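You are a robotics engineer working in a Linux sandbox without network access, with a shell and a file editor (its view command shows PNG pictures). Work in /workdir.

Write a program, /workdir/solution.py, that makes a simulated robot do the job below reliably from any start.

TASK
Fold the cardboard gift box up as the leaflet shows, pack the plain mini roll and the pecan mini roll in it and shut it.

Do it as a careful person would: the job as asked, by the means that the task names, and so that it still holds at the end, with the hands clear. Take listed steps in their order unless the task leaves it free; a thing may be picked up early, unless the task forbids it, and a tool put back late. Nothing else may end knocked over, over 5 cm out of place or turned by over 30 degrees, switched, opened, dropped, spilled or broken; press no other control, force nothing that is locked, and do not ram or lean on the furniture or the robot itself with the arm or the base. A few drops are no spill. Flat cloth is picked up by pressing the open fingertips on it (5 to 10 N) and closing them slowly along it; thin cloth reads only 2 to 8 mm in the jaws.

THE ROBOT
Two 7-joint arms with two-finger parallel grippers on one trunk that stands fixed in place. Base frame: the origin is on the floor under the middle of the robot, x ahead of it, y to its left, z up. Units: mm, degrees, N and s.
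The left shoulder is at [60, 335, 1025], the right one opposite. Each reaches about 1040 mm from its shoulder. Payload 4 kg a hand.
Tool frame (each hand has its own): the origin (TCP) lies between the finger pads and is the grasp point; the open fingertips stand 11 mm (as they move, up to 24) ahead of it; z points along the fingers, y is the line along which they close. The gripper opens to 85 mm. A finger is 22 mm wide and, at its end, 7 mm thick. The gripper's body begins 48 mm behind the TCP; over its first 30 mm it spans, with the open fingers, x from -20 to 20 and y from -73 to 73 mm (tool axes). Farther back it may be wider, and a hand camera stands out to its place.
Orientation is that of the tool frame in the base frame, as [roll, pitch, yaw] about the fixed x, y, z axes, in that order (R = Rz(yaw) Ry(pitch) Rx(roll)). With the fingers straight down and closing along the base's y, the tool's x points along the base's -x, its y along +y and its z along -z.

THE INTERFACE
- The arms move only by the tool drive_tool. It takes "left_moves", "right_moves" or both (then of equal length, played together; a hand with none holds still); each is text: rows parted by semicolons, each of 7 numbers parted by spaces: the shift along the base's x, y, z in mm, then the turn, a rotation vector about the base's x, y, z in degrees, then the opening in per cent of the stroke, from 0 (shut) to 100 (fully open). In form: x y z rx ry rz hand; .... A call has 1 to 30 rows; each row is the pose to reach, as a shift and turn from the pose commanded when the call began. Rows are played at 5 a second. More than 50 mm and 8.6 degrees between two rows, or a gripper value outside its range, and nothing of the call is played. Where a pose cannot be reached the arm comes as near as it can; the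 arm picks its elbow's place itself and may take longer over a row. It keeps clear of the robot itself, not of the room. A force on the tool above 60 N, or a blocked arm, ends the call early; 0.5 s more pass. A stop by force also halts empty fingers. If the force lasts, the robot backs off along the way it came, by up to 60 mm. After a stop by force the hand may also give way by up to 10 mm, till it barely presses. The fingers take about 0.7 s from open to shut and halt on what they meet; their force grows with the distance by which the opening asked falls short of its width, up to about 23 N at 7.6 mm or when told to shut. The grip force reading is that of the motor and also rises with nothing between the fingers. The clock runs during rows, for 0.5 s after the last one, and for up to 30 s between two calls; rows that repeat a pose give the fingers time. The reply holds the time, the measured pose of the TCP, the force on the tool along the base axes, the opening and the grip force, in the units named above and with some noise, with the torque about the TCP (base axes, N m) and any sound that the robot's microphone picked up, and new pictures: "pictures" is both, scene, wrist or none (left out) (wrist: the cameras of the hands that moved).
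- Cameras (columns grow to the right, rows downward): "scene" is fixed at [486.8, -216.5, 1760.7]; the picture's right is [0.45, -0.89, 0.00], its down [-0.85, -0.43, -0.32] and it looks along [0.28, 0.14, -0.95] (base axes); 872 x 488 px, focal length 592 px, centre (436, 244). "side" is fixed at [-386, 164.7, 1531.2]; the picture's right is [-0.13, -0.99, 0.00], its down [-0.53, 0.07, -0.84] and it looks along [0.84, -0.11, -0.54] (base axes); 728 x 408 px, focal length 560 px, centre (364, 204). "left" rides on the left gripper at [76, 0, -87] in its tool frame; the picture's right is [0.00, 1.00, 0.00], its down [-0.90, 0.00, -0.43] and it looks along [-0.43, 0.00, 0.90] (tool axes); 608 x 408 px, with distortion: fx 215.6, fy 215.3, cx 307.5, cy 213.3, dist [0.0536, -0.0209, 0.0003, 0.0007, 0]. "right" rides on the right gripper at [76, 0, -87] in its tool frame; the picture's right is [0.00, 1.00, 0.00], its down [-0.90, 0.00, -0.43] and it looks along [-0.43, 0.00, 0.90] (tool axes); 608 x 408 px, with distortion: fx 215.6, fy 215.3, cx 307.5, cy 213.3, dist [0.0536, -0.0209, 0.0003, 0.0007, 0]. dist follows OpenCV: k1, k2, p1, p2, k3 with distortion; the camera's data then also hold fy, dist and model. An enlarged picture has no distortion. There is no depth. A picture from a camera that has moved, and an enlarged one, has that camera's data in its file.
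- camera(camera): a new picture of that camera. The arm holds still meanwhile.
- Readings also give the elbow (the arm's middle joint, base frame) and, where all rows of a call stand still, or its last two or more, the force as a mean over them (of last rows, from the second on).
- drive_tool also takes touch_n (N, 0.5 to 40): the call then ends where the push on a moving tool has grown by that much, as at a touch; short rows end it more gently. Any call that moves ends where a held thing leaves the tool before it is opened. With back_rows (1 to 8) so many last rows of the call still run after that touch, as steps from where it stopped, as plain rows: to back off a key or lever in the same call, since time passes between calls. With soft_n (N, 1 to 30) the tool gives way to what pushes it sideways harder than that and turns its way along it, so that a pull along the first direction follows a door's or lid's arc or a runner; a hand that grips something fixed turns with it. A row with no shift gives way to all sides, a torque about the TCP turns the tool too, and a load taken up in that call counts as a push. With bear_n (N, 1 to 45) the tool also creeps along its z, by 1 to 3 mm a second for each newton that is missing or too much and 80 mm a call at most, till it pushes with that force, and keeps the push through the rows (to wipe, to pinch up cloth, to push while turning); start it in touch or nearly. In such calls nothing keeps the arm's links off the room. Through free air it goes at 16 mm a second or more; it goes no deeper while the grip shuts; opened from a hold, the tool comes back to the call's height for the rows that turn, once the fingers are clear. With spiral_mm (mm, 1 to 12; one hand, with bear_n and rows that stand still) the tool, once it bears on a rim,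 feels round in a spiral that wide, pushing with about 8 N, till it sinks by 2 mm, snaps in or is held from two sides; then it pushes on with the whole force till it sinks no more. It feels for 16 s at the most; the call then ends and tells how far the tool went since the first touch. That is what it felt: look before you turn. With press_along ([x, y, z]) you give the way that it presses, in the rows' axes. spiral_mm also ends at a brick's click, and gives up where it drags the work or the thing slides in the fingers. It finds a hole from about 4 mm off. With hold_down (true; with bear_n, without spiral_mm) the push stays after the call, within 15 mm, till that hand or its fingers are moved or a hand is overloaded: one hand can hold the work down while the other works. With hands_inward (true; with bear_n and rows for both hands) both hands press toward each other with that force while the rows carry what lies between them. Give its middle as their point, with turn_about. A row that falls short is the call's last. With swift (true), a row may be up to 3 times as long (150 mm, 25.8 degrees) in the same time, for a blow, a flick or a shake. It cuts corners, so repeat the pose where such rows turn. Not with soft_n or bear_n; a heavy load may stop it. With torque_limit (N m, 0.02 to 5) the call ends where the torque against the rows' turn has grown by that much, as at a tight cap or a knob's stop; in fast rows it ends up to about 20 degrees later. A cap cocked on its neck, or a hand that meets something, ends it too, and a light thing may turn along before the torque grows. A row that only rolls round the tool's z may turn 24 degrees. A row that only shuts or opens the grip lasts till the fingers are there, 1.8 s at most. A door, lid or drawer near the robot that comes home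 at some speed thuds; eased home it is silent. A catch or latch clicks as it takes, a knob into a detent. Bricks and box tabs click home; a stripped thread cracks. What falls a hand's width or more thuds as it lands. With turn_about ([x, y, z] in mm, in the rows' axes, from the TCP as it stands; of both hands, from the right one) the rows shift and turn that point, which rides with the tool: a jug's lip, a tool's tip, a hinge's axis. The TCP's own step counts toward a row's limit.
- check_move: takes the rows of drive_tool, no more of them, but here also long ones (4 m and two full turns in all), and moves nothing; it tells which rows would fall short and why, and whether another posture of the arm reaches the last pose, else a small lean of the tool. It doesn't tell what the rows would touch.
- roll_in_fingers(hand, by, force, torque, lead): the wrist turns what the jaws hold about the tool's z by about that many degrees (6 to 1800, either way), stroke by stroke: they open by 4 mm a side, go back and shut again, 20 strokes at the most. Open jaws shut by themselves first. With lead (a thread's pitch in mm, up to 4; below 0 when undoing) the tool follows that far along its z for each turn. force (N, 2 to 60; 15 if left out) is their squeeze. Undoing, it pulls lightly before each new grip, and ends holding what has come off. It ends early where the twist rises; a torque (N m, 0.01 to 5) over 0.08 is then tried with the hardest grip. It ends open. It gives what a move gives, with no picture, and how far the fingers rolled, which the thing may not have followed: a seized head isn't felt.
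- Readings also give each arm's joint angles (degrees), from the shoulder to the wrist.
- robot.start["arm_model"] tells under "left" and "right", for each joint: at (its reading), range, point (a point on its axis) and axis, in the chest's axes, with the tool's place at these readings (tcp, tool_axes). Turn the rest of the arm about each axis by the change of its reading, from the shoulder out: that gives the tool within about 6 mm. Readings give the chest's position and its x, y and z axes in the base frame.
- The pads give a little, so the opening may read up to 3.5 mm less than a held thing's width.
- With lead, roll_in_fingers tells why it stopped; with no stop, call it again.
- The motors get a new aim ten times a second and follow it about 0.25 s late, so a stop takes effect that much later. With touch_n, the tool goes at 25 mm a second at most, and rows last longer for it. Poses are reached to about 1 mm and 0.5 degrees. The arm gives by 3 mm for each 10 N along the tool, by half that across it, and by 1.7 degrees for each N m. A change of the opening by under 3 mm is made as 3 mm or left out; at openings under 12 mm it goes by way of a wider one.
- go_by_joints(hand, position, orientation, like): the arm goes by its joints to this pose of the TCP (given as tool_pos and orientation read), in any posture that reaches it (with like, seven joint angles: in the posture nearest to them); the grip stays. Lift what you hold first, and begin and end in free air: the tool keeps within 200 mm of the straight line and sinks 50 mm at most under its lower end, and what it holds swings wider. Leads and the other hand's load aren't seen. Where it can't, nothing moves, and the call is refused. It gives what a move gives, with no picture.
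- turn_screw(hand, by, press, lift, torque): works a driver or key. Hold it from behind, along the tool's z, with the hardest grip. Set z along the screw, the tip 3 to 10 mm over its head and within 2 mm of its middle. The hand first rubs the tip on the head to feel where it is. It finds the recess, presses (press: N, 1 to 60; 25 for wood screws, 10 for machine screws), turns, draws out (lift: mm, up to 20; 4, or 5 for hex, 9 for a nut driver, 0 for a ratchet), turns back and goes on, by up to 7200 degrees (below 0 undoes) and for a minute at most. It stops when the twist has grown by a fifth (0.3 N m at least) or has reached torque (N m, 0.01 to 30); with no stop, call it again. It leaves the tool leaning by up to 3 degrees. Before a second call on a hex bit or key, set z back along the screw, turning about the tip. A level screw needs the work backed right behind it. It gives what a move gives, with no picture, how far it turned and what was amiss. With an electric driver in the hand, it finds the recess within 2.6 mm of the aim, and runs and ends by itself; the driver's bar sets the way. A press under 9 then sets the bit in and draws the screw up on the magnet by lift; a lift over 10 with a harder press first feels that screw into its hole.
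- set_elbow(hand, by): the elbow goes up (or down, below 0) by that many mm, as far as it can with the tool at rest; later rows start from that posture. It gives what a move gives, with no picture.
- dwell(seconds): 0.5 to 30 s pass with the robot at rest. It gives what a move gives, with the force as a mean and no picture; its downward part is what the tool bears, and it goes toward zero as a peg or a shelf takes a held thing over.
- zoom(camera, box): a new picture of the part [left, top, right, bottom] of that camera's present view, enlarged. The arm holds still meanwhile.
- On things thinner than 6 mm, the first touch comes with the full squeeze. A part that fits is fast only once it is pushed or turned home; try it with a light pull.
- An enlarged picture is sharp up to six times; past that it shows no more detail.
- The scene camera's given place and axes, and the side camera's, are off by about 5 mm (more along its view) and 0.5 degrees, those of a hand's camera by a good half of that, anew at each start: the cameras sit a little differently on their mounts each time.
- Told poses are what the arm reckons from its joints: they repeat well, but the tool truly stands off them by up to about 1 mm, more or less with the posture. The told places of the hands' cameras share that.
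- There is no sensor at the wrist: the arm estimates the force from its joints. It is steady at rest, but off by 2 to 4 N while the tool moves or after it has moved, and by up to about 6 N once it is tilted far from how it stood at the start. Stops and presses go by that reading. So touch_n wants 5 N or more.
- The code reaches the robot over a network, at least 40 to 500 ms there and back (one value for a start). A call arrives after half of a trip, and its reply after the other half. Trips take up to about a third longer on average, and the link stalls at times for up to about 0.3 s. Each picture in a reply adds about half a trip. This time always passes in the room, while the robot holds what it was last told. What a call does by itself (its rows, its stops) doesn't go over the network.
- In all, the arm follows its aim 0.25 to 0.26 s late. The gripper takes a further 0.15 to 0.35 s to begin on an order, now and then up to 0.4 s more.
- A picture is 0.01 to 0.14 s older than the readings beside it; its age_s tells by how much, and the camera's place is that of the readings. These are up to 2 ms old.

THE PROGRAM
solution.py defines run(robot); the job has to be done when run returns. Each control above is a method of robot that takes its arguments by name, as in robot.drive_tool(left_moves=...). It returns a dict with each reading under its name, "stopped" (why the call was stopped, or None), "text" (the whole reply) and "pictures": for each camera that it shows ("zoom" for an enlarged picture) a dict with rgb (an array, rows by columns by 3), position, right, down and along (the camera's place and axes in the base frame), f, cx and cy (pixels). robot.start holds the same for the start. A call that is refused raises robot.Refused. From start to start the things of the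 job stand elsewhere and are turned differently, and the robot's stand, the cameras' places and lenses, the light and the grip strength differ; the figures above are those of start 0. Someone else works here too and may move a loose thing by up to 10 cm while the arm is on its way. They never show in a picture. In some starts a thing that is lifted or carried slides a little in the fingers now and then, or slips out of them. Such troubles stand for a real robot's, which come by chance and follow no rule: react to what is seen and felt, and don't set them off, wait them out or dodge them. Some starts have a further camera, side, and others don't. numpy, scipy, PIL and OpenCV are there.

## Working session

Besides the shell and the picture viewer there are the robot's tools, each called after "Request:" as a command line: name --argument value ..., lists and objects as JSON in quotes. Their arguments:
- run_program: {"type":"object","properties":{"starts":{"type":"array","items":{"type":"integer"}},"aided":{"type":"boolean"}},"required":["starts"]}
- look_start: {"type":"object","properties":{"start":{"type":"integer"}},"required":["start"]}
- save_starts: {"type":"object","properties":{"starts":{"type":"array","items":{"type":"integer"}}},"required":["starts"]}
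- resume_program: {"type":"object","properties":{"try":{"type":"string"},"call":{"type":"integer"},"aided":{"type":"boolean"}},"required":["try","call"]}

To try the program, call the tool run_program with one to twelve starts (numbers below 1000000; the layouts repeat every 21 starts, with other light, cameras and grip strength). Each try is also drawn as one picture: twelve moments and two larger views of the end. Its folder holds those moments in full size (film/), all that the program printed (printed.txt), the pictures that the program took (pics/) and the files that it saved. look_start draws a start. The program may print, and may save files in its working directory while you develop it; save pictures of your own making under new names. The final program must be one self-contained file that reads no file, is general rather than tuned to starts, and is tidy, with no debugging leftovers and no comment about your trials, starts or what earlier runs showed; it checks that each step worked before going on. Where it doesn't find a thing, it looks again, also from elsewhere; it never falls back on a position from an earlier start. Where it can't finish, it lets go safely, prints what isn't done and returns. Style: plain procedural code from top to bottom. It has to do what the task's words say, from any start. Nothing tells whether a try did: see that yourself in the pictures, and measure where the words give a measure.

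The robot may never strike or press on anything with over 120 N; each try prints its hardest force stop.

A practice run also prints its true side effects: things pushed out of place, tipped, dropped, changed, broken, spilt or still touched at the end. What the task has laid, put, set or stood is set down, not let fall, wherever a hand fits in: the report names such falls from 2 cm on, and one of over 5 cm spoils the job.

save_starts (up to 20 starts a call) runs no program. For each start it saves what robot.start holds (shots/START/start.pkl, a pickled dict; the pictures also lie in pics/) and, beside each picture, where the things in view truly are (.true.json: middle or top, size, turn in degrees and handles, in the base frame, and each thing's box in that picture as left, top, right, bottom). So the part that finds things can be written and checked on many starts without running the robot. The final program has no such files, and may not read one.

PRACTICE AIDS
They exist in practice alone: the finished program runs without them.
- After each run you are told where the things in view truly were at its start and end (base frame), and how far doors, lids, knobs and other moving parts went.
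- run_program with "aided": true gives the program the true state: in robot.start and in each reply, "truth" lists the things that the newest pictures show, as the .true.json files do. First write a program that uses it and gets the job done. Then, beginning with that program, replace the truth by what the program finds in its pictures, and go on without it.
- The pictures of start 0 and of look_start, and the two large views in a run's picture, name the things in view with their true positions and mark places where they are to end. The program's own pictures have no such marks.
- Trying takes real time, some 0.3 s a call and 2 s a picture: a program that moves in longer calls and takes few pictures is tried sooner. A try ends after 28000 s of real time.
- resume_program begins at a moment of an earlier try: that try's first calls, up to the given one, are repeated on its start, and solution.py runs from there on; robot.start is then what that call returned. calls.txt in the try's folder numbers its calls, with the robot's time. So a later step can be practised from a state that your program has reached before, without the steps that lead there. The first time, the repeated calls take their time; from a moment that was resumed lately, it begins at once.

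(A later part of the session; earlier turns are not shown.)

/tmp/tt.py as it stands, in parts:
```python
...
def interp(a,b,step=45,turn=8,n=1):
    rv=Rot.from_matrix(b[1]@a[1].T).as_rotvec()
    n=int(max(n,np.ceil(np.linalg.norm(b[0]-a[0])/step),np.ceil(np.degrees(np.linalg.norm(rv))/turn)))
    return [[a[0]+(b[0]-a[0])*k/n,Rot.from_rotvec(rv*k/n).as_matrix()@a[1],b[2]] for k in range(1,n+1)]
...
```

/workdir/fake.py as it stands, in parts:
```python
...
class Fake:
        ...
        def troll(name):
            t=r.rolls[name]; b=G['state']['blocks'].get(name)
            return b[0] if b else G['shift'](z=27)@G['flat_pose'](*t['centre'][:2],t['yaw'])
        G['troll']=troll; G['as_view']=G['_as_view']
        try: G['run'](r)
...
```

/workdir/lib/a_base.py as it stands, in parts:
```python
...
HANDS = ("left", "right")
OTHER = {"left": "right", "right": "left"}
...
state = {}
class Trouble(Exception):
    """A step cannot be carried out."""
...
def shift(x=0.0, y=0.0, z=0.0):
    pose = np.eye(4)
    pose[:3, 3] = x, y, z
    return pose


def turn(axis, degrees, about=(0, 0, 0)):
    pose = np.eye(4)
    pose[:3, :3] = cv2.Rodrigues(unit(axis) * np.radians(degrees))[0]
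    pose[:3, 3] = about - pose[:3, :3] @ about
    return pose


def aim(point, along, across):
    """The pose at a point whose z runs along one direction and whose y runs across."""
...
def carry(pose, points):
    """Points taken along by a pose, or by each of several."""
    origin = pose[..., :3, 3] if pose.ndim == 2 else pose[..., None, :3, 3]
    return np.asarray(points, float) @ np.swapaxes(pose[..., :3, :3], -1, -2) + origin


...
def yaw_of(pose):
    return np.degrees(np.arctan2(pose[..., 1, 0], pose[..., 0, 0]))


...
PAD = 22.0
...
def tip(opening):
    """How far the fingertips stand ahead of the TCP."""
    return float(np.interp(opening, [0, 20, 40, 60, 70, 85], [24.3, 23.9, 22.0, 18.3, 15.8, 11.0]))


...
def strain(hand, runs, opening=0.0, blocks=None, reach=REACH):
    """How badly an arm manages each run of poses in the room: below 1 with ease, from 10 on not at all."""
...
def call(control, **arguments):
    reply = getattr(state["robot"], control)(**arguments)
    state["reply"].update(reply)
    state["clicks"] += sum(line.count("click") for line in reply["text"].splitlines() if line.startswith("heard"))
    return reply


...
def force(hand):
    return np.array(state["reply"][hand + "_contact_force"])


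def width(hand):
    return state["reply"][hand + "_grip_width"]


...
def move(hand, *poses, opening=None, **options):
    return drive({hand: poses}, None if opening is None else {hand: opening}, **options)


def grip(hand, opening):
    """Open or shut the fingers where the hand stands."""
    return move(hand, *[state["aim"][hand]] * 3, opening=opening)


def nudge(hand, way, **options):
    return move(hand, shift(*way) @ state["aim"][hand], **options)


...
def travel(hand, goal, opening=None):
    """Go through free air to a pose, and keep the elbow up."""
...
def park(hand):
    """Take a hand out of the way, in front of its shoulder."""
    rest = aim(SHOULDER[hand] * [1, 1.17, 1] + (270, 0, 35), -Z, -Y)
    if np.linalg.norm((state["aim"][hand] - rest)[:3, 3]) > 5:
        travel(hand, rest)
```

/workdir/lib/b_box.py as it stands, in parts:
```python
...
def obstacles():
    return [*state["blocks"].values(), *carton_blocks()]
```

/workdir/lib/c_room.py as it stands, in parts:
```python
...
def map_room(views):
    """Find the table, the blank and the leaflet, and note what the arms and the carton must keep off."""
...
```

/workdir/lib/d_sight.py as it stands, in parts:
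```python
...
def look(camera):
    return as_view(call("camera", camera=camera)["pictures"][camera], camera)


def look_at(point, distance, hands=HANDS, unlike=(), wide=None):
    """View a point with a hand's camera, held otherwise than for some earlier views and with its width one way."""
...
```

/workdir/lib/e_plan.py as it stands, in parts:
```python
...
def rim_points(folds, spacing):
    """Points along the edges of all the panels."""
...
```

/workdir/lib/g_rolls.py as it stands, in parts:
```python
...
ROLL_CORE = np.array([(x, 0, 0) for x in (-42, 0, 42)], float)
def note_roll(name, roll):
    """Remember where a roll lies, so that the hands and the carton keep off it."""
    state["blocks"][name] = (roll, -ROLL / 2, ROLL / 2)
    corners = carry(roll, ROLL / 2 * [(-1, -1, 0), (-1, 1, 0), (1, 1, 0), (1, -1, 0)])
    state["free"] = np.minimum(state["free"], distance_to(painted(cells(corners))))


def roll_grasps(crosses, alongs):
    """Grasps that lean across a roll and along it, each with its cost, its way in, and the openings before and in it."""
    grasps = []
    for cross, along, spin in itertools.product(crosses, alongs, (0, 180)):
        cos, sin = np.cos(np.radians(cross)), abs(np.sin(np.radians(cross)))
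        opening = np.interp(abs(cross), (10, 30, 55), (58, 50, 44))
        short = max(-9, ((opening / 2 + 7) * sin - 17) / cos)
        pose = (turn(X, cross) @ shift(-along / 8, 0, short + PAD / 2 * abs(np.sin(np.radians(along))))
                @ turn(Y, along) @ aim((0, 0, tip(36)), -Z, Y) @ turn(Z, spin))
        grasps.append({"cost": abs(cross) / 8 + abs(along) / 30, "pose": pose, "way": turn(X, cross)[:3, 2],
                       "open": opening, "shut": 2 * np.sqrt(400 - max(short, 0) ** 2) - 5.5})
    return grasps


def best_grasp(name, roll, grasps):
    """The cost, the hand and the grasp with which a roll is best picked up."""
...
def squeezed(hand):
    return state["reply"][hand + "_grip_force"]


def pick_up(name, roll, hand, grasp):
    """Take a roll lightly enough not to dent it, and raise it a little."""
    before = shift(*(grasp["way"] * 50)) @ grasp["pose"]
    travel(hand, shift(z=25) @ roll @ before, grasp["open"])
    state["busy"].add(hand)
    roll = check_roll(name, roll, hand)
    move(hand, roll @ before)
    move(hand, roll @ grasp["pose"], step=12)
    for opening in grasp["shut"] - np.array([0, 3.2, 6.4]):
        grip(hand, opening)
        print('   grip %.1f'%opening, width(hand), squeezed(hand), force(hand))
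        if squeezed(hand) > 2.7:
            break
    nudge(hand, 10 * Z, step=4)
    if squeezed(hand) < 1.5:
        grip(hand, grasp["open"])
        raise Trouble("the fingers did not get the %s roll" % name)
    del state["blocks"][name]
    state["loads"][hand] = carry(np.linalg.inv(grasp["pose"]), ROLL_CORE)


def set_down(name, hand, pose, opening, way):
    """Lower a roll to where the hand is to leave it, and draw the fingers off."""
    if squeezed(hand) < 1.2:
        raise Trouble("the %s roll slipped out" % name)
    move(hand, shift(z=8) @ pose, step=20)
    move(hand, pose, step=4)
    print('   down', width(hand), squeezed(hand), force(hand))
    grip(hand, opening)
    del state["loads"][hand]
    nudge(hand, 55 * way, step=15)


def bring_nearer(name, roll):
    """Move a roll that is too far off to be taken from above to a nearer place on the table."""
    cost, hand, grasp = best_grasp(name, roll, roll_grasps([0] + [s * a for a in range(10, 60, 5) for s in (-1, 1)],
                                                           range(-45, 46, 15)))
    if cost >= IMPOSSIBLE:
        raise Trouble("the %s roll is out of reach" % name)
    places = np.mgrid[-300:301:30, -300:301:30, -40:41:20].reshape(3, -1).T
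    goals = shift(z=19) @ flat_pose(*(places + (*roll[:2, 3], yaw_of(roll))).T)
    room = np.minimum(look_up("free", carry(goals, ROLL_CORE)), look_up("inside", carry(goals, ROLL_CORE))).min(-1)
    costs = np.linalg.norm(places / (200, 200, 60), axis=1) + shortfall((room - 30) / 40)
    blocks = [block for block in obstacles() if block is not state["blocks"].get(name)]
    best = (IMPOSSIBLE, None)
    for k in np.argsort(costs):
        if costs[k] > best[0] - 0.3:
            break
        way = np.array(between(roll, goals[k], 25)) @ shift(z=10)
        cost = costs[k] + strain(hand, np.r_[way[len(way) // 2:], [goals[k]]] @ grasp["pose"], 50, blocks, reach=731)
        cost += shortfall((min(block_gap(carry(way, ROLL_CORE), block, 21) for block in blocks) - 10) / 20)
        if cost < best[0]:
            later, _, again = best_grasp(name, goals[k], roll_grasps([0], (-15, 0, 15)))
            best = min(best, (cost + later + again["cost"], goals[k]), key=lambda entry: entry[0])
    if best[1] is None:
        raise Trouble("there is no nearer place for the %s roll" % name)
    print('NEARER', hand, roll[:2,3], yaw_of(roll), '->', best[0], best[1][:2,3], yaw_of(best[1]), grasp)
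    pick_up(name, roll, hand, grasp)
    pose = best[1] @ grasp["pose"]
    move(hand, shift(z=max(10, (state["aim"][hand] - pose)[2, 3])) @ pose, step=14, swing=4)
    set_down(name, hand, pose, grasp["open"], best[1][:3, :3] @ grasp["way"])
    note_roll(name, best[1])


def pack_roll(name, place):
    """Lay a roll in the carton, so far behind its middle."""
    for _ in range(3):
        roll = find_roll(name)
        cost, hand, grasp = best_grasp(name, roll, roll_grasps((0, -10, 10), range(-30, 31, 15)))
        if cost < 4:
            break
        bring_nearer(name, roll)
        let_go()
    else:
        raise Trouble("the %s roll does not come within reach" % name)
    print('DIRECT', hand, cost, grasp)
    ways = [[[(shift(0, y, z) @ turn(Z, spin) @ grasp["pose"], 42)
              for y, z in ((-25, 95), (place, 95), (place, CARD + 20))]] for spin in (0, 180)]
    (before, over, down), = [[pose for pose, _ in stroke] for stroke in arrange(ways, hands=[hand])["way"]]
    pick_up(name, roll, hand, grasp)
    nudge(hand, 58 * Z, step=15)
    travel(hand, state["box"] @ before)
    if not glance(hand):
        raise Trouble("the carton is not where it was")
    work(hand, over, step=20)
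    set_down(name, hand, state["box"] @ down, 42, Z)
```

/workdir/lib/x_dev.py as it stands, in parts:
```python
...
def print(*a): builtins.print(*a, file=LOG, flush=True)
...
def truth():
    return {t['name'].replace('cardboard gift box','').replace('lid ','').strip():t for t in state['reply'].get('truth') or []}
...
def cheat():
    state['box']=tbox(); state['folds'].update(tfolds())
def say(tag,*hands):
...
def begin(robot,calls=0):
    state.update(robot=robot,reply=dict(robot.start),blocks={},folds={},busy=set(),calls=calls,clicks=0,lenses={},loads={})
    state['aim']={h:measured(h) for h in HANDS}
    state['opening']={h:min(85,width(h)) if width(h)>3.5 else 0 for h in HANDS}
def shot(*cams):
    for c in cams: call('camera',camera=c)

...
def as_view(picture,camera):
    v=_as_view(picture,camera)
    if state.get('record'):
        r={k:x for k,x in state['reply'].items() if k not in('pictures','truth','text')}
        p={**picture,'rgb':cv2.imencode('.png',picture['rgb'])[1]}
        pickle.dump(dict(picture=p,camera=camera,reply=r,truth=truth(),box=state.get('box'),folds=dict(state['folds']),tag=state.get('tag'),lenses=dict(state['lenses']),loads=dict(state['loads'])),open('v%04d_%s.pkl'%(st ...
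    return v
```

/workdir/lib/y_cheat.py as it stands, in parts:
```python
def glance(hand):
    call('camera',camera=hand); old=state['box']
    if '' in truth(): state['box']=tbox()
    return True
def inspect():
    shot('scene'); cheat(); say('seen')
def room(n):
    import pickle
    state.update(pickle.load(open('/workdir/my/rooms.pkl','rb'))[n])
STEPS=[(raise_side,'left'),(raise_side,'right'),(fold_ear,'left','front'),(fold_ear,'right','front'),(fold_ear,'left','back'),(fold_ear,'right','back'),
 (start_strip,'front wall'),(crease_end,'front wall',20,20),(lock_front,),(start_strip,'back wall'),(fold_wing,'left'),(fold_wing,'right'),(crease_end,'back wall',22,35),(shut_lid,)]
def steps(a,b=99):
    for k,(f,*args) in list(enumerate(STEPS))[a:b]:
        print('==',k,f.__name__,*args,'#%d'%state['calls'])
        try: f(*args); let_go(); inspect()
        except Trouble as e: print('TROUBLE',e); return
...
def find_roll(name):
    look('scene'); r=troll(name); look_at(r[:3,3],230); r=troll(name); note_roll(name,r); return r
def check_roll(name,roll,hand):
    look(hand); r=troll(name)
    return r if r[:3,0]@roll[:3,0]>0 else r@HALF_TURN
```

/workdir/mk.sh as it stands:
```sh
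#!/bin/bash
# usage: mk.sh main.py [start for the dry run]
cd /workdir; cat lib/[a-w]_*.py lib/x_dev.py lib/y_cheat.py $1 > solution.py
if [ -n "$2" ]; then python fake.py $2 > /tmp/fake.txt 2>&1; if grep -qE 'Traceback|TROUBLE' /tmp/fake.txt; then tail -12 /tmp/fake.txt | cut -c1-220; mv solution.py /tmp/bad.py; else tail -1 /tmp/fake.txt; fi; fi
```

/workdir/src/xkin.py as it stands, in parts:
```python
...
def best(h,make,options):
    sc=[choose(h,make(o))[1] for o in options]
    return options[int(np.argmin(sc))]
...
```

```bash
cd /workdir; cat > src/e39.py <<'EOF'
def run(robot):
    begin(robot); cheat(); room(17)
    for n in ('plain','pecan'): note_roll(n,troll(n))
    for h in HANDS:
        out=[]
        for w in (0,85,50,46,42,38.3,46,37.5,46,36.6):
            t=state['reply']['time']; r=move(h,state['aim'][h],opening=w); out.append((w,round(r['time']-t,1),round(width(h),1),squeezed(h)))
        print(h,out)
    park('left'); park('right')
    for n,gs in (('plain',roll_grasps((0,-10,10),range(-30,31,15))),('pecan',roll_grasps(range(-30,31,5),range(-45,46,15)))):
        R=troll(n); cost,h,g=best_grasp(n,R,gs); G=R@g['pose']; way=R[:3,:3]@g['way']
        travel(h,shift(z=70)@G,50); move(h,shift(*(25*way))@G,step=12)
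        for k in range(8):
            if n=='plain':
                move(h,G,step=8,opening=46); w=(38.3,37.5)[k%2]; grip(h,w); f=0
            else:
                grip(h,46); move(h,shift(*(25*way))@G,step=8); w=(37,36.2)[k%2]; grip(h,w); f=force(h); move(h,shift(*(-2*way))@G,step=3); f=force(h)-f; move(h,G)
            a=(round(width(h),1),squeezed(h)); call('dwell',seconds=1); a+=(squeezed(h),)
            nudge(h,10*Z,step=3); call('dwell',seconds=2); b=(round(width(h),1),squeezed(h)); call('camera',camera=h)
            print(n,w,a,f,'up',b,truth().get(n+' mini roll',{}).get('centre')); nudge(h,-10*Z,step=3)
        grip(h,58); nudge(h,70*Z); park(h)
EOF
./mk.sh src/e39.py
```

```text
(no output)
```

Request:
run_program --starts '[17,59]' --aided true

```text
start 17: the program ran to its end; ended at 305 s after 178 calls; force stops 0; side effects: gx pecan broken; picture: runs/082_start17/film.png
truly, at the start (base frame, mm): cardboard gift box middle [582.0, 95.0, 741.0], turned 69.0 degrees; plain mini roll middle [844.0, -72.0, 767.0], turned -60.0 degrees; cardboard gift box inside top [580.0, 95.0, 743.0], turned 69.0 degrees; pecan mini roll middle [923.0, -211.0, 767.0], turned -60.0 degrees; cardboard gift box right back ear middle [541.0, 227.0, 741.0], turned to 0.0 degrees (shut 90.0, open 0.0); cardboard gift box back wall middle [501.0, 126.0, 741.0], turned to -0.0 degrees (shut 90.0, open 0.0); cardboard gift box right lid wing middle [458.0, 247.0, 741.0], turned to 0.0 degrees (shut 90.0, open 0.0); cardboard gift box lid middle [426.0, 155.0, 741.0], turned to -0.0 degrees (shut 90.0, open 0.0); cardboard gift box right side middle [621.0, 196.0, 741.0], turned to 0.0 degrees (shut 90.0, open 0.0); cardboard gift box left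 side middle [542.0, -7.0, 741.0], turned to 0.0 degrees (shut 90.0, open 0.0); cardboard gift box left front ear middle [624.0, -38.0, 741.0], turned to -0.0 degrees (shut 90.0, open 0.0); cardboard gift box lid flap middle [354.0, 183.0, 741.0], turned to 0.0 degrees (shut 90.0, open 0.0); cardboard gift box left back ear middle [462.0, 25.0, 741.0], turned to 0.0 degrees (shut 90.0, open 0.0); cardboard gift box left lid wing middle [388.0, 65.0, 741.0], turned to 0.0 degrees (shut 90.0, open 0.0); cardboard gift box right front ear middle [702.0, 164.0, 741.0], turned to -0.0 degrees (shut 90.0, open 0.0); cardboard gift box front wall middle [662.0, 63.0, 741.0], turned to -0.0 degrees (shut 90.0, open 0.0)
truly, at the end (base frame, mm): cardboard gift box middle [582.0, 95.0, 741.0], turned 69.0 degrees; plain mini roll middle [840.0, -75.0, 767.0], turned -62.0 degrees; cardboard gift box inside top [580.0, 95.0, 743.0], turned 69.0 degrees; pecan mini roll middle [924.0, -209.0, 766.0], turned -63.0 degrees; cardboard gift box right lid wing middle [458.0, 247.0, 741.0], turned to 0.0 degrees (shut 90.0, open 0.0); cardboard gift box lid flap middle [354.0, 183.0, 741.0], turned to 0.0 degrees (shut 90.0, open 0.0); cardboard gift box lid middle [426.0, 155.0, 741.0], turned to -0.0 degrees (shut 90.0, open 0.0); cardboard gift box right back ear middle [541.0, 227.0, 741.0], turned to 0.0 degrees (shut 90.0, open 0.0); cardboard gift box back wall middle [501.0, 126.0, 741.0], turned to -0.0 degrees (shut 90.0, open 0.0)
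truly, parts that move: cardboard gift box right back ear turns from 90 (shut) to 0 (open) degrees: 0 at the start, 0 to 0 on the way, 0 at the end; cardboard gift box back wall turns from 90 (shut) to 0 (open) degrees: -0 at the start, -0 to -0 on the way, -0 at the end; cardboard gift box right lid wing turns from 90 (shut) to 0 (open) degrees: 0 at the start, 0 to 0 on the way, 0 at the end; cardboard gift box lid turns from 90 (shut) to 0 (open) degrees: -0 at the start, -0 to -0 on the way, -0 at the end; cardboard gift box right side turns from 90 (shut) to 0 (open) degrees: 0 at the start, 0 to 0 on the way, 0 at the end; cardboard gift box left side turns from 90 (shut) to 0 (open) degrees: 0 at the start, 0 to 0 on the way, 0 at the end; cardboard gift box left front ear turns from 90 (shut) to 0 (open) degrees: -0 at the start, -0 to -0 on the way, -0 at the end; cardboard gift box lid flap turns from 90 (shut) to 0 (open) degrees: 0 at the start, 0 to 0 on the way, 0 at the end

start 59: the program ran to its end; ended at 352 s after 179 calls; force stops 0; side effects: gx pecan broken; picture: runs/082_start59/film.png
truly, at the start (base frame, mm): cardboard gift box middle [582.0, 94.0, 741.0], turned 69.0 degrees; plain mini roll middle [844.0, -72.0, 767.0], turned -60.0 degrees; cardboard gift box inside top [580.0, 95.0, 743.0], turned 69.0 degrees; pecan mini roll middle [923.0, -211.0, 767.0], turned -60.0 degrees; cardboard gift box right back ear middle [541.0, 227.0, 741.0], turned to 0.0 degrees (shut 90.0, open 0.0); cardboard gift box back wall middle [501.0, 126.0, 741.0], turned to -0.0 degrees (shut 90.0, open 0.0); cardboard gift box right lid wing middle [458.0, 247.0, 741.0], turned to 0.0 degrees (shut 90.0, open 0.0); cardboard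 gift box lid middle [426.0, 155.0, 741.0], turned to -0.0 degrees (shut 90.0, open 0.0); cardboard gift box right side middle [621.0, 196.0, 741.0], turned to 0.0 degrees (shut 90.0, open 0.0); cardboard gift box lid flap middle [355.0, 183.0, 741.0], turned to 0.0 degrees (shut 90.0, open 0.0); cardboard gift box left lid wing middle [388.0, 65.0, 741.0], turned to 0.0 degrees (shut 90.0, open 0.0); cardboard gift box left back ear middle [462.0, 24.0, 741.0], turned to 0.0 degrees (shut 90.0, open 0.0); cardboard gift box right front ear middle [703.0, 164.0, 741.0], turned to -0.0 degrees (shut 90.0, open 0.0); cardboard gift box front wall middle [662.0, 63.0, 741.0], turned to -0.0 degrees (shut 90.0, open 0.0); cardboard gift box left side middle [542.0, -7.0, 741.0], turned to 0.0 degrees (shut 90.0, open 0.0); cardboard gift box left front ear middle [624.0, -38.0, 741.0], turned to -0.0 degrees (shut 90.0, open 0.0)
truly, at the end (base frame, mm): cardboard gift box middle [582.0, 94.0, 741.0], turned 69.0 degrees; plain mini roll middle [839.0, -76.0, 767.0], turned -64.0 degrees; cardboard gift box inside top [580.0, 95.0, 743.0], turned 69.0 degrees; pecan mini roll middle [924.0, -210.0, 766.0], turned -62.0 degrees; cardboard gift box right lid wing middle [458.0, 247.0, 741.0], turned to 0.0 degrees (shut 90.0, open 0.0); cardboard gift box lid flap middle [355.0, 183.0, 741.0], turned to 0.0 degrees (shut 90.0, open 0.0); cardboard gift box lid middle [426.0, 155.0, 741.0], turned to -0.0 degrees (shut 90.0, open 0.0); cardboard gift box right back ear middle [541.0, 227.0, 741.0], turned to 0.0 degrees (shut 90.0, open 0.0); cardboard gift box back wall middle [501.0, 126.0, 741.0], turned to -0.0 degrees (shut 90.0, open 0.0)
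truly, parts that move: cardboard gift box right back ear turns from 90 (shut) to 0 (open) degrees: 0 at the start, 0 to 0 on the way, 0 at the end; cardboard gift box back wall turns from 90 (shut) to 0 (open) degrees: -0 at the start, -0 to -0 on the way, -0 at the end; cardboard gift box right lid wing turns from 90 (shut) to 0 (open) degrees: 0 at the start, 0 to 0 on the way, 0 at the end; cardboard gift box lid turns from 90 (shut) to 0 (open) degrees: -0 at the start, -0 to -0 on the way, -0 at the end; cardboard gift box right side turns from 90 (shut) to 0 (open) degrees: 0 at the start, 0 to 0 on the way, 0 at the end; cardboard gift box lid flap turns from 90 (shut) to 0 (open) degrees: 0 at the start, 0 to 0 on the way, 0 at the end; cardboard gift box left lid wing turns from 90 (shut) to 0 (open) degrees: 0 at the start, 0 to 0 on the way, 0 at the end; cardboard gift box left back ear turns from 90 (shut) to 0 (open) degrees: 0 at the start, 0 to 0 on the way, 0 at the end
```

```bash
cd /workdir; for d in $(ls -dt runs/* | head -2); do echo $d; grep -v "^   roll" $d/log.txt | cut -c1-330; done
```

```text
runs/082_start59
left [(0, 1.6, 0.0, 24.4), (85, 2.2, 85.2, 0.0), (50, 1.7, 50.4, 0.0), (46, 1.6, 46.4, 0.0), (42, 1.3, 42.4, 0.0), (38.3, 1.7, 38.4, 0.1), (46, 1.6, 46.4, 0.0), (37.5, 1.5, 37.2, 0.1), (46, 1.6, 46.4, 0.0), (36.6, 1.6, 37.2, 0.2)]
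right [(0, 2.2, 0.0, 24.5), (85, 2.3, 85.2, 0.0), (50, 1.8, 50.4, 0.0), (46, 1.5, 46.4, 0.1), (42, 1.5, 42.4, 0.1), (38.3, 1.7, 38.4, 0.0), (46, 1.5, 46.4, 0.1), (37.5, 1.4, 37.2, 0.0), (46, 1.5, 46.4, 0.1), (36.6, 1.6, 36.4, 0.1)]
plain 38.3 (38.4, 1.1, 0.9) 0 up (38.4, 0.8) [844.0, -72.0, 776.0]
plain 37.5 (38.0, 0.9, 0.6) 0 up (38.0, 1.2) [844.0, -73.0, 777.0]
plain 38.3 (37.6, 1.4, 1.3) 0 up (37.6, 1.8) [845.0, -73.0, 776.0]
plain 37.5 (38.0, 0.9, 1.7) 0 up (38.0, 2.0) [845.0, -73.0, 776.0]
plain 38.3 (38.4, 1.1, 0.6) 0 up (38.4, 1.3) [845.0, -73.0, 776.0]
    STOP stopped in row 1 (left hand): the held thing left the tool; the commanded pose is now the measured o
plain 37.5 (38.0, 2.2, 2.0) 0 up (38.0, 1.4) [845.0, -72.0, 776.0]
plain 38.3 (38.0, 1.9, 1.6) 0 up (37.6, 1.9) [845.0, -73.0, 776.0]
plain 37.5 (38.0, 1.6, 0.9) 0 up (38.0, 0.4) [845.0, -73.0, 776.0]
pecan 37 (36.9, 0.2, 0.3) [-2.1 -2.6  1.8] up (36.9, 0.1) [925.0, -211.0, 767.0]
pecan 36.2 (36.4, 0.8, 0.0) [-0.6 -1.1  3.7] up (36.0, 0.3) [925.0, -211.0, 766.0]
pecan 37 (37.6, 0.8, 0.6) [-1.   0.1  4.2] up (37.6, 0.0) [925.0, -211.0, 766.0]
pecan 36.2 (36.0, 0.8, 0.6) [ 0.4 -0.7  4. ] up (36.0, 0.1) [925.0, -210.0, 766.0]
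pecan 37 (37.6, 0.3, 0.2) [-0.2  0.5  3.6] up (37.2, 0.0) [925.0, -210.0, 766.0]
pecan 36.2 (36.0, 0.6, 0.8) [0.8 2.5 3.3] up (36.0, 0.2) [925.0, -209.0, 768.0]
pecan 37 (37.6, 0.0, 0.8) [-2.2  0.   5.6] up (37.6, 0.0) [925.0, -210.0, 767.0]
pecan 36.2 (36.9, 0.3, 0.6) [-0.4 -1.2  4.4] up (36.9, 0.4) [924.0, -209.0, 767.0]
runs/082_start17
left [(0, 1.7, 0.0, 24.9), (85, 1.9, 85.3, 0.2), (50, 1.5, 50.5, 0.1), (46, 1.4, 46.4, 0.1), (42, 1.3, 42.4, 0.1), (38.3, 1.4, 38.3, 0.1), (46, 1.4, 46.4, 0.0), (37.5, 1.1, 37.3, 0.1), (46, 1.3, 46.4, 0.0), (36.6, 1.4, 36.5, 0.0)]
right [(0, 2.1, 0.0, 27.9), (85, 1.9, 85.3, 0.0), (50, 1.6, 50.5, 0.0), (46, 1.1, 46.4, 0.1), (42, 1.1, 42.4, 0.0), (38.3, 1.4, 38.3, 0.1), (46, 1.2, 46.4, 0.1), (37.5, 1.3, 37.3, 0.0), (46, 1.3, 46.4, 0.0), (36.6, 1.2, 36.5, 0.1)]
plain 38.3 (37.3, 1.2, 1.7) 0 up (37.3, 1.9) [844.0, -72.0, 776.0]
plain 37.5 (37.5, 1.5, 1.3) 0 up (37.5, 1.6) [844.0, -72.0, 777.0]
plain 38.3 (38.1, 1.5, 1.5) 0 up (38.1, 1.5) [844.0, -72.0, 776.0]
plain 37.5 (37.3, 2.0, 2.4) 0 up (37.3, 1.6) [844.0, -72.0, 776.0]
plain 38.3 (38.3, 1.1, 0.9) 0 up (38.3, 1.1) [844.0, -73.0, 776.0]
plain 37.5 (35.9, 2.9, 3.1) 0 up (35.9, 2.8) [844.0, -72.0, 776.0]
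plain 38.3 (38.3, 1.0, 1.1) 0 up (38.3, 1.2) [844.0, -73.0, 776.0]
plain 37.5 (37.3, 2.2, 2.7) 0 up (36.7, 1.5) [844.0, -73.0, 776.0]
pecan 37 (37.3, 0.5, 0.4) [-0.5 -0.8  4. ] up (36.7, 0.1) [927.0, -209.0, 766.0]
pecan 36.2 (36.7, 0.8, 0.8) [-1.8  0.2  4.5] up (36.5, 0.3) [927.0, -208.0, 768.0]
pecan 37 (36.7, 1.0, 0.6) [0.3 0.1 3.7] up (36.7, 0.5) [927.0, -208.0, 767.0]
pecan 36.2 (36.5, 0.8, 0.1) [ 1.6 -0.8  3.6] up (35.9, 0.4) [927.0, -208.0, 768.0]
pecan 37 (37.5, 0.2, 0.5) [1.1 0.1 3. ] up (37.5, 0.1) [927.0, -209.0, 767.0]
pecan 36.2 (35.9, 0.6, 0.1) [0.6 0.3 4.8] up (35.9, 0.6) [928.0, -208.0, 768.0]
pecan 37 (37.3, 0.9, 0.4) [0.8 1.2 2.2] up (37.3, 0.3) [926.0, -208.0, 768.0]
pecan 36.2 (36.7, 0.1, 0.5) [-0.1  0.   3. ] up (36.5, 0.6) [926.0, -208.0, 768.0]
```

```bash
cd /workdir; python - <<'EOF'
import re
s=open('lib/g_rolls.py').read()
a=s.index('def roll_grasps'); b=s.index('def set_down')
s=s[:a]+'''def roll_grasp(grasp, opening):
    """The hand's pose on a roll, leaning across it and along it, as deep as the lower finger allows at an opening."""
    cross, along, spin = grasp
    short = max(-9, ((opening / 2 + 7) * abs(np.sin(np.radians(cross))) - 18.5) / np.cos(np.radians(cross)))
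    return (turn(X, cross) @ shift(-along / 8, 0, short + PAD / 2 * abs(np.sin(np.radians(along))))
            @ turn(Y, along) @ aim((0, 0, tip(opening)), -Z, Y) @ turn(Z, spin))


def way_in(grasp):
    """The opening with which the fingers come down on a roll, and the way (roll frame) from which they come."""
    return np.interp(abs(grasp[0]), (10, 30), (58, 50)), turn(X, grasp[0])[:3, 2]


def best_grasp(name, roll, crosses, alongs):
    """The cost, the hand and the grasp with which a roll is best picked up."""
    blocks = [block for block in obstacles() if block is not state["blocks"].get(name)]
    grasps = list(itertools.product(crosses, alongs, (0, 180)))
    runs = np.array([[shift(*(way_in(grasp)[1] * far)) @ roll_grasp(grasp, 37) for far in (0, 50)] for grasp in grasps])
    costs = np.array([strain(hand, roll @ runs, 50, blocks, reach=731) for hand in HANDS])
    side, k = np.unravel_index(np.argmin(costs + abs(np.array(grasps)) @ (1 / 8, 1 / 30, 0)), costs.shape)
    return costs[side, k], HANDS[side], grasps[k]


def squeeze(hand):
    """The grip force, as a mean of a few readings."""
    return np.mean([call("dwell", seconds=0.5)[hand + "_grip_force"] for _ in range(3)])


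def pick_up(name, roll, hand, grasp):
    """Take a roll no harder than it takes to hold it, and raise it a little."""
    wide, way = way_in(grasp)
    before = shift(*(way * 50)) @ roll_grasp(grasp, wide)
    park(OTHER[hand])
    travel(hand, shift(z=25) @ roll @ before, wide)
    state["busy"].add(hand)
    roll = check_roll(name, roll, hand)
    move(hand, roll @ before)
    move(hand, roll @ roll_grasp(grasp, wide), step=12)
    for last in (37.2, 36.2, 35.2, 34.2):
        for opening in last + np.array([6.6, 3.3, 0]):
            move(hand, *[roll @ roll_grasp(grasp, opening)] * 3, opening=opening)
        q = squeeze(hand)
        print('   grip %.1f'%opening, width(hand), q, force(hand))
        if q > 1.3:
            break
    nudge(hand, 10 * Z, step=4)
    q = squeeze(hand); print('   lifted', q)
    if q < 0.7:
        grip(hand, wide)
        raise Trouble("the fingers did not get the %s roll" % name)
    del state["blocks"][name]
    state["loads"][hand] = carry(np.linalg.inv(roll_grasp(grasp, 37)), ROLL_CORE)


'''+s[b:]
s=s.replace('''    if squeezed(hand) < 1.2:
        raise Trouble("the %s roll slipped out" % name)''','''    q = squeeze(hand); print('   carried', q)
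    if q < 0.6:
        raise Trouble("the %s roll slipped out" % name)''')
s=s.replace("print('   down', width(hand), squeezed(hand), force(hand))","print('   down', width(hand), force(hand))")
s=s.replace('''    cost, hand, grasp = best_grasp(name, roll, roll_grasps([0] + [s * a for a in range(10, 60, 5) for s in (-1, 1)],
                                                           range(-45, 46, 15)))''','''    cost, hand, grasp = best_grasp(name, roll, np.arange(-42.5, 43, 2.5), range(-45, 46, 5))
    held, (wide, way_out) = roll_grasp(grasp, 37), way_in(grasp)''')
s=s.replace('''[goals[k]]] @ grasp["pose"], 50''','''[goals[k]]] @ held, 50''')
s=s.replace('''best_grasp(name, goals[k], roll_grasps([0], (-15, 0, 15)))''','''best_grasp(name, goals[k], [0], (-15, 0, 15))''')
s=s.replace('''cost + later + again["cost"]''','''cost + later + abs(again[1]) / 30''')
s=s.replace('''pose = best[1] @ grasp["pose"]''','''pose = best[1] @ held''')
s=s.replace('''set_down(name, hand, pose, grasp["open"], best[1][:3, :3] @ grasp["way"])''','''set_down(name, hand, pose, best[1] @ roll_grasp(grasp, 46), 46, best[1][:3, :3] @ way_out)''')
s=s.replace('def set_down(name, hand, pose, opening, way):','def set_down(name, hand, pose, loose, opening, way):')
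s=s.replace('''    grip(hand, opening)
    del state["loads"][hand]''','''    move(hand, *[loose] * 3, opening=opening)
    del state["loads"][hand]''')
s=s.replace('best_grasp(name, roll, roll_grasps((0, -10, 10), range(-30, 31, 15)))','best_grasp(name, roll, (0, -10, 10), range(-30, 31, 15))')
s=s.replace('@ grasp["pose"], 42)','@ roll_grasp(grasp, 37), 42)')
s=s.replace('set_down(name, hand, state["box"] @ down, 42, Z)','set_down(name, hand, *[state["box"] @ down] * 2, 43, Z)')
open('lib/g_rolls.py','w').write(s)

s=open('lib/y_cheat.py').read()
s=s.replace('''    call('camera',camera=hand); old=state['box']
''','''    state['tag']='glance'; look(hand); old=state['box']
''')
s=s.replace('''    shot('scene'); cheat(); say('seen')
''','''    state['tag']='inspect'; look('scene'); seen=truth()
    pts=rim_points(state['folds'],30); mid=(pts.min(0)+pts.max(0))/2
    look_at(carry(state['box'],mid),300,wide=state['box'][:3,1]); state['reply']['truth']=[*[t for t in seen.values()],*state['reply']['truth']]; cheat(); say('seen')
''')
s=s.replace("(crease_end,'back wall',22,35),(shut_lid,)]","(crease_end,'back wall',22,35),(pack_roll,'plain',35),(pack_roll,'pecan',-16),(shut_lid,)]")
s=s.replace("    look('scene'); r=troll(name); look_at","    state['tag']='find'; look('scene'); r=troll(name); look_at").replace("    look(hand); r=troll(name)","    state['tag']='check'; look(hand); r=troll(name)")
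open('lib/y_cheat.py','w').write(s)
s=open('fake.py').read()
s=s.replace("        G['troll']=troll;","        G['truth']=lambda:{}; r.r['truth']=r.start['truth']=[]\n        G['troll']=troll;")
open('fake.py','w').write(s)
EOF
cat > src/e40.py <<'EOF'
def run(robot):
    begin(robot); cheat(); state['record']=True; state['tag']='start'
    views=[as_view(p,c) for c,p in robot.start['pictures'].items()]
    for n in ('plain','pecan'): troll(n)
    park('left'); park('right'); state['tag']='parked'
    views+=[look(c) for c in ('scene','side') if c in robot.start['pictures']]
    print(map_room(views),state['box'][:2,3],yaw_of(state['box'])); look('scene'); del state['box']; cheat()
    for n in ('plain','pecan'): note_roll(n,troll(n))
    state['tag']='calib'
    for h in HANDS:
        vs=[]
        for k in range(3): vs.append(look_at(carry(state['box'],(0,45,0)),(300,230,230)[k],[h],vs))
        park(h)
    steps(0)
EOF
./mk.sh src/e40.py 3; cat /tmp/fake.txt | cut -c1-170
```

```text
start 3 calls 460 sim 964 cpu 23.7
True [615. 190.] -164.00000000000003
== 0 raise_side left #26
PLAN 4.1 [1.9 1.7 0.5] left [614. 179.] -163 
== 1 raise_side right #54
PLAN 2.8 [1.9 0.  0.9] left [614. 179.] -163 
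== 2 fold_ear left front #83
PLAN 1.9 [1.9 0.  0. ] left [614. 179.] -163 
== 3 fold_ear right front #107
PLAN 2.0 [1.9 0.  0.1] left [614. 179.] -163 
== 4 fold_ear left back #132
PLAN 2.6 [2.5 0.  0. ] right [550. 125.] 165 slide
PLAN 0.0 [0. 0. 0.] right [550. 125.] 165 
== 5 fold_ear right back #169
PLAN 0.0 [0. 0. 0.] right [550. 125.] 165 
== 6 start_strip front wall #194
PLAN 0.0 [0. 0.] left [550. 125.] 165 
== 7 crease_end front wall 20 20 #208
PLAN 0.0 [0. 0. 0.] left [550. 125.] 165 
== 8 lock_front #234
PLAN 6.3 [2.3 0.  1.1 2.8] left [575. 125.] 135 slide
PLAN 4.0 [0.  0.  1.1 2.8] left [575. 125.] 135 
== 9 start_strip back wall #301
PLAN 2.4 [2.3 0. ] left [625. 175.] 150 slide
PLAN 0.0 [0. 0.] left [625. 175.] 150 
== 10 fold_wing left #328
PLAN 8.8 [3.4 0.  0.8 4.3] left [675.  25.] 15 slide
PLAN 5.2 [0.  0.  0.8 4.3] left [675.  25.] 15 
== 11 fold_wing right #380
PLAN 12.1 [3.3 2.9 0.  4.9] right [650.  50.] 135 slide
PLAN 8.2 [0.4 2.9 0.  4.9] right [650.  50.] 135 
== 12 crease_end back wall 22 35 #430
PLAN 0.8 [0.4 0.1 0.3] right [650.  50.] 135 
== 13 pack_roll plain 35 #458
DIRECT right 0.04982069588394285 (0, 30, 0)
PLAN 2.2 [2.2 0. ] right [600.  25.] 135 slide
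PLAN 0.0 [0. 0.] right [600.  25.] 135 
   grip 37.2 37.196 3.0 [0. 0. 0.]
   lifted 3.0
   carried 3.0
   down 37.196 [0. 0. 0.]
== 14 pack_roll pecan -16 #511
DIRECT right 0.0 (0, 0, 0)
PLAN 1.2 [0.  1.2] right [600.  25.] 135 
   grip 37.2 37.196 3.0 [0. 0. 0.]
   lifted 3.0
   carried 3.0
   down 37.196 [0. 0. 0.]
== 15 shut_lid #548
PLAN 0.4 [0.  0.4 0. ] right [600.  25.] 135 
start 3 calls 460 sim 964 cpu 23.7
```

Request:
run_program --starts '[3,11,12]' --aided true

```text
start 3: the program ran to its end; ended at 810 s after 381 calls; force stops 0; side effects: gift box is still touched; picture: runs/083_start3/film.png
truly, at the start (base frame, mm): cardboard gift box middle [614.0, 179.0, 741.0], turned -163.0 degrees; plain mini roll middle [870.0, -194.0, 767.0], turned 163.0 degrees; cardboard gift box inside top [614.0, 178.0, 743.0], turned -163.0 degrees; pecan mini roll middle [718.0, -146.0, 767.0], turned 163.0 degrees; cardboard gift box right front ear middle [485.0, 232.0, 741.0], turned to -0.0 degrees (shut 90.0, open 0.0); cardboard gift box right side middle [510.0, 148.0, 741.0], turned to 0.0 degrees (shut 90.0, open 0.0); cardboard gift box front wall middle [589.0, 262.0, 741.0], turned to -0.0 degrees (shut 90.0, open 0.0); cardboard gift box wall top middle [581.0, 289.0, 741.0], turned to -0.0 degrees (shut 90.0, open 0.0); cardboard gift box inner wall middle [573.0, 315.0, 741.0], turned to -0.0 degrees (shut 90.0, open 0.0); cardboard gift box right back ear middle [534.0, 66.0, 741.0], turned to 0.0 degrees (shut 90.0, open 0.0); cardboard gift box back wall middle [638.0, 96.0, 741.0], turned to -0.0 degrees (shut 90.0, open 0.0); cardboard gift box left front ear middle [693.0, 294.0, 741.0], turned to -0.0 degrees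 (shut 90.0, open 0.0); cardboard gift box left side middle [718.0, 210.0, 741.0], turned to 0.0 degrees (shut 90.0, open 0.0); cardboard gift box right lid wing middle [569.0, -12.0, 741.0], turned to 0.0 degrees (shut 90.0, open 0.0); cardboard gift box lid flap middle [683.0, -54.0, 741.0], turned to 0.0 degrees (shut 90.0, open 0.0); cardboard gift box lid middle [661.0, 19.0, 741.0], turned to -0.0 degrees (shut 90.0, open 0.0)
truly, at the end (base frame, mm): cardboard gift box middle [702.0, 77.0, 741.0], turned 15.0 degrees; plain mini roll middle [871.0, -194.0, 767.0], turned 163.0 degrees; cardboard gift box inside top [701.0, 79.0, 743.0], turned 15.0 degrees; pecan mini roll middle [718.0, -156.0, 767.0], turned 171.0 degrees; cardboard gift box left front ear middle [662.0, 5.0, 768.0], turned to 86.8 degrees (shut 90.0, open 0.0); cardboard gift box left side middle [619.0, 55.0, 766.0], turned to 85.4 degrees (shut 90.0, open 0.0); cardboard gift box front wall middle [722.0, -2.0, 756.0], turned to 37.4 degrees (shut 90.0, open 0.0); cardboard gift box left back ear middle [630.0, 120.0, 768.0], turned to 86.7 degrees (shut 90.0, open 0.0); cardboard gift box inner wall middle [725.0, -11.0, 799.0], turned to 52.3 degrees (shut 90.0, open 0.0); cardboard gift box wall top middle [728.0, -22.0, 775.0], turned to 29.7 degrees (shut 90.0, open 0.0); cardboard gift box right front ear middle [772.0, 33.0, 768.0], turned to 86.6 degrees (shut 90.0, open 0.0); cardboard gift box back wall middle [680.0, 160.0, 741.0], turned to 0.0 degrees (shut 90.0, open 0.0); cardboard gift box right back ear middle [743.0, 149.0, 768.0], turned to 87.0 degrees (shut 90.0, open 0.0); cardboard gift box right side middle [785.0, 99.0, 766.0], turned to 86.3 degrees (shut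 90.0, open 0.0); cardboard gift box lid middle [659.0, 239.0, 742.0], turned to 0.4 degrees (shut 90.0, open 0.0); cardboard gift box left lid wing middle [564.0, 216.0, 742.0], turned to 0.3 degrees (shut 90.0, open 0.0)
truly, parts that move: cardboard gift box right front ear turns from 90 (shut) to 0 (open) degrees: -0 at the start, -31.7 to 150 on the way, 86.6 at the end; cardboard gift box right side turns from 90 (shut) to 0 (open) degrees: 0 at the start, 0 to 147.7 on the way, 86.3 at the end; cardboard gift box front wall turns from 90 (shut) to 0 (open) degrees: -0 at the start, -0.1 to 90.6 on the way, 37.4 at the end; cardboard gift box wall top turns from 90 (shut) to 0 (open) degrees: -0 at the start, -0.5 to 60.4 on the way, 29.7 at the end; cardboard gift box inner wall turns from 90 (shut) to 0 (open) degrees: -0 at the start, -0.7 to 127.9 on the way, 52.3 at the end; cardboard gift box right back ear turns from 90 (shut) to 0 (open) degrees: 0 at the start, -31.6 to 150.4 on the way, 87 at the end; cardboard gift box back wall turns from 90 (shut) to 0 (open) degrees: -0 at the start, -1.1 to 2.3 on the way, 0 at the end; cardboard gift box left front ear turns from 90 (shut) to 0 (open) degrees: -0 at the start, -26 to 150.1 on the way, 86.8 at the end

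start 11: the program ran to its end; ended at 277 s after 139 calls; force stops 0; side effects: gift box lid is still touched; picture: runs/083_start11/film.png
truly, at the start (base frame, mm): cardboard gift box middle [401.0, -216.0, 741.0], turned 151.0 degrees; plain mini roll middle [403.0, -618.0, 767.0], turned -6.0 degrees; cardboard gift box inside top [401.0, -218.0, 743.0], turned 151.0 degrees; pecan mini roll middle [562.0, -635.0, 767.0], turned -6.0 degrees; narrow serving board middle [483.0, -626.0, 744.0], turned -96.0 degrees; cardboard gift box left lid wing middle [406.0, -412.0, 741.0], turned to 0.0 degrees (shut 90.0, open 0.0); cardboard gift box lid flap middle [285.0, -430.0, 741.0], turned to 0.0 degrees (shut 90.0, open 0.0); cardboard gift box lid middle [321.0, -363.0, 741.0], turned to -0.0 degrees (shut 90.0, open 0.0); cardboard gift box inner wall middle [469.0, -92.0, 741.0], turned to -0.0 degrees (shut 90.0, open 0.0); cardboard gift box wall top middle [456.0, -116.0, 741.0], turned to -0.0 degrees (shut 90.0, open 0.0); cardboard gift box front wall middle [443.0, -140.0, 741.0], turned to -0.0 degrees (shut 90.0, open 0.0); cardboard gift box left back ear middle [456.0, -343.0, 741.0], turned to 0.0 degrees (shut 90.0, open 0.0); cardboard gift box right front ear middle [348.0, -88.0, 741.0], turned to -0.0 degrees (shut 90.0, open 0.0); cardboard gift box left front ear middle [539.0, -191.0, 741.0], turned to -0.0 degrees (shut 90.0, open 0.0); cardboard gift box right side middle [306.0, -164.0, 741.0], turned to 0.0 degrees (shut 90.0, open 0.0); cardboard gift box back wall middle [360.0, -292.0, 741.0], turned to -0.0 degrees (shut 90.0, open 0.0)
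truly, at the end (base frame, mm): cardboard gift box middle [478.0, 25.0, 741.0], turned 165.0 degrees; plain mini roll middle [403.0, -618.0, 767.0], turned -6.0 degrees; cardboard gift box inside top [478.0, 24.0, 743.0], turned 165.0 degrees; pecan mini roll middle [562.0, -635.0, 767.0], turned -6.0 degrees; cardboard gift box lid middle [434.0, -136.0, 741.0], turned to 0.1 degrees (shut 90.0, open 0.0); cardboard gift box right front ear middle [398.0, 138.0, 747.0], turned to 0.2 degrees (shut 90.0, open 0.0); cardboard gift box back wall middle [455.0, -58.0, 741.0], turned to -0.1 degrees (shut 90.0, open 0.0); cardboard gift box left lid wing middle [527.0, -165.0, 742.0], turned to 0.2 degrees (shut 90.0, open 0.0); cardboard gift box left back ear middle [544.0, -81.0, 765.0], turned to -12.1 degrees (shut 90.0, open 0.0); cardboard gift box front wall middle [501.0, 108.0, 742.0], turned to 0.1 degrees (shut 90.0, open 0.0); cardboard gift box wall top middle [509.0, 135.0, 742.0], turned to -0.0 degrees (shut 90.0, open 0.0); cardboard gift box lid flap middle [413.0, -210.0, 741.0], turned to 0.0 degrees (shut 90.0, open 0.0); cardboard gift box right side middle [374.0, 54.0, 747.0], turned to 12.2 degrees (shut 90.0, open 0.0); cardboard gift box right lid wing middle [339.0, -113.0, 742.0], turned to 0.2 degrees (shut 90.0, open 0.0); cardboard gift box inner wall middle [516.0, 162.0, 742.0], turned to -0.0 degrees (shut 90.0, open 0.0); cardboard gift box right back ear middle [352.0, -29.0, 747.0], turned to 0.1 degrees (shut 90.0, open 0.0)
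truly, parts that move: cardboard gift box left lid wing turns from 90 (shut) to 0 (open) degrees: 0 at the start, 0 to 0.2 on the way, 0.2 at the end; cardboard gift box lid flap turns from 90 (shut) to 0 (open) degrees: 0 at the start, 0 to 0 on the way, 0 at the end; cardboard gift box lid turns from 90 (shut) to 0 (open) degrees: -0 at the start, -0.3 to 0.1 on the way, 0.1 at the end; cardboard gift box inner wall turns from 90 (shut) to 0 (open) degrees: -0 at the start, -0 to -0 on the way, -0 at the end; cardboard gift box wall top turns from 90 (shut) to 0 (open) degrees: -0 at the start, -0 to -0 on the way, -0 at the end; cardboard gift box front wall turns from 90 (shut) to 0 (open) degrees: -0 at the start, -0 to 0.2 on the way, 0.1 at the end; cardboard gift box left back ear turns from 90 (shut) to 0 (open) degrees: 0 at the start, -28 to 0 on the way, -12.1 at the end; cardboard gift box right front ear turns from 90 (shut) to 0 (open) degrees: -0 at the start, -0 to 0.2 on the way, 0.2 at the end

start 12: the program ran to its end; ended at 1019 s after 447 calls; force stops 0; side effects: gift box flap is still touched; picture: runs/083_start12/film.png
truly, at the start (base frame, mm): cardboard gift box middle [559.0, 88.0, 741.0], turned 93.0 degrees; plain mini roll middle [928.0, -89.0, 767.0], turned -153.0 degrees; cardboard gift box inside top [557.0, 87.0, 743.0], turned 93.0 degrees; pecan mini roll middle [785.0, -162.0, 767.0], turned -153.0 degrees; cardboard gift box right side middle [553.0, 196.0, 741.0], turned to 0.0 degrees (shut 90.0, open 0.0); cardboard gift box right back ear middle [468.0, 191.0, 741.0], turned to 0.0 degrees (shut 90.0, open 0.0); cardboard gift box back wall middle [473.0, 83.0, 741.0], turned to -0.0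 degrees (shut 90.0, open 0.0); cardboard gift box right front ear middle [641.0, 201.0, 741.0], turned to -0.0 degrees (shut 90.0, open 0.0); cardboard gift box right lid wing middle [384.0, 176.0, 741.0], turned to 0.0 degrees (shut 90.0, open 0.0); cardboard gift box front wall middle [645.0, 92.0, 741.0], turned to -0.0 degrees (shut 90.0, open 0.0); cardboard gift box lid middle [392.0, 79.0, 741.0], turned to -0.0 degrees (shut 90.0, open 0.0); cardboard gift box wall top middle [673.0, 94.0, 741.0], turned to -0.0 degrees (shut 90.0, open 0.0); cardboard gift box left side middle [565.0, -21.0, 741.0], turned to 0.0 degrees (shut 90.0, open 0.0); cardboard gift box left back ear middle [479.0, -25.0, 741.0], turned to 0.0 degrees (shut 90.0, open 0.0); cardboard gift box inner wall middle [701.0, 95.0, 741.0], turned to -0.0 degrees (shut 90.0, open 0.0); leaflet middle [742.0, 316.0, 873.0], turned -32.0 degrees
truly, at the end (base frame, mm): cardboard gift box middle [450.0, 23.0, 741.0], turned -60.0 degrees; plain mini roll middle [928.0, -89.0, 767.0], turned -153.0 degrees; cardboard gift box inside top [451.0, 24.0, 743.0], turned -60.0 degrees; pecan mini roll middle [785.0, -162.0, 767.0], turned -153.0 degrees; cardboard gift box lid flap middle [606.0, 113.0, 880.0], turned to 0.5 degrees (shut 90.0, open 0.0); cardboard gift box lid middle [563.0, 88.0, 821.0], turned to 1.3 degrees (shut 90.0, open 0.0); cardboard gift box right lid wing middle [591.0, 16.0, 835.0], turned to 97.1 degrees (shut 90.0, open 0.0); cardboard gift box left lid wing middle [514.0, 150.0, 835.0], turned to 94.3 degrees (shut 90.0, open 0.0); cardboard gift box back wall middle [517.0, 62.0, 760.0], turned to 48.4 degrees (shut 90.0, open 0.0); cardboard gift box left back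 ear middle [473.0, 102.0, 766.0], turned to 87.4 degrees (shut 90.0, open 0.0); cardboard gift box right back ear middle [530.0, 4.0, 766.0], turned to 87.2 degrees (shut 90.0, open 0.0); leaflet middle [742.0, 316.0, 873.0], turned -32.0 degrees; cardboard gift box left side middle [408.0, 96.0, 766.0], turned to 89.8 degrees (shut 90.0, open 0.0); cardboard gift box right side middle [492.0, -50.0, 766.0], turned to 89.8 degrees (shut 90.0, open 0.0); cardboard gift box wall top middle [399.0, -6.0, 790.0], turned to 93.3 degrees (shut 90.0, open 0.0); cardboard gift box inner wall middle [402.0, -4.0, 766.0], turned to 85.9 degrees (shut 90.0, open 0.0)
truly, parts that move: cardboard gift box right side turns from 90 (shut) to 0 (open) degrees: 0 at the start, 0 to 147.2 on the way, 89.8 at the end; cardboard gift box right back ear turns from 90 (shut) to 0 (open) degrees: 0 at the start, -29.2 to 149.6 on the way, 87.2 at the end; cardboard gift box back wall turns from 90 (shut) to 0 (open) degrees: -0 at the start, -1.7 to 88.5 on the way, 48.4 at the end; cardboard gift box right front ear turns from 90 (shut) to 0 (open) degrees: -0 at the start, -29.3 to 149.7 on the way, 89.6 at the end; cardboard gift box right lid wing turns from 90 (shut) to 0 (open) degrees: 0 at the start, 0 to 165 on the way, 97.1 at the end; cardboard gift box front wall turns from 90 (shut) to 0 (open) degrees: -0 at the start, -0.9 to 90.6 on the way, 89.4 at the end; cardboard gift box lid turns from 90 (shut) to 0 (open) degrees: -0 at the start, -0.7 to 12.3 on the way, 1.3 at the end; cardboard gift box wall top turns from 90 (shut) to 0 (open) degrees: -0 at the start, -0.3 to 94.2 on the way, 93.3 at the end
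```

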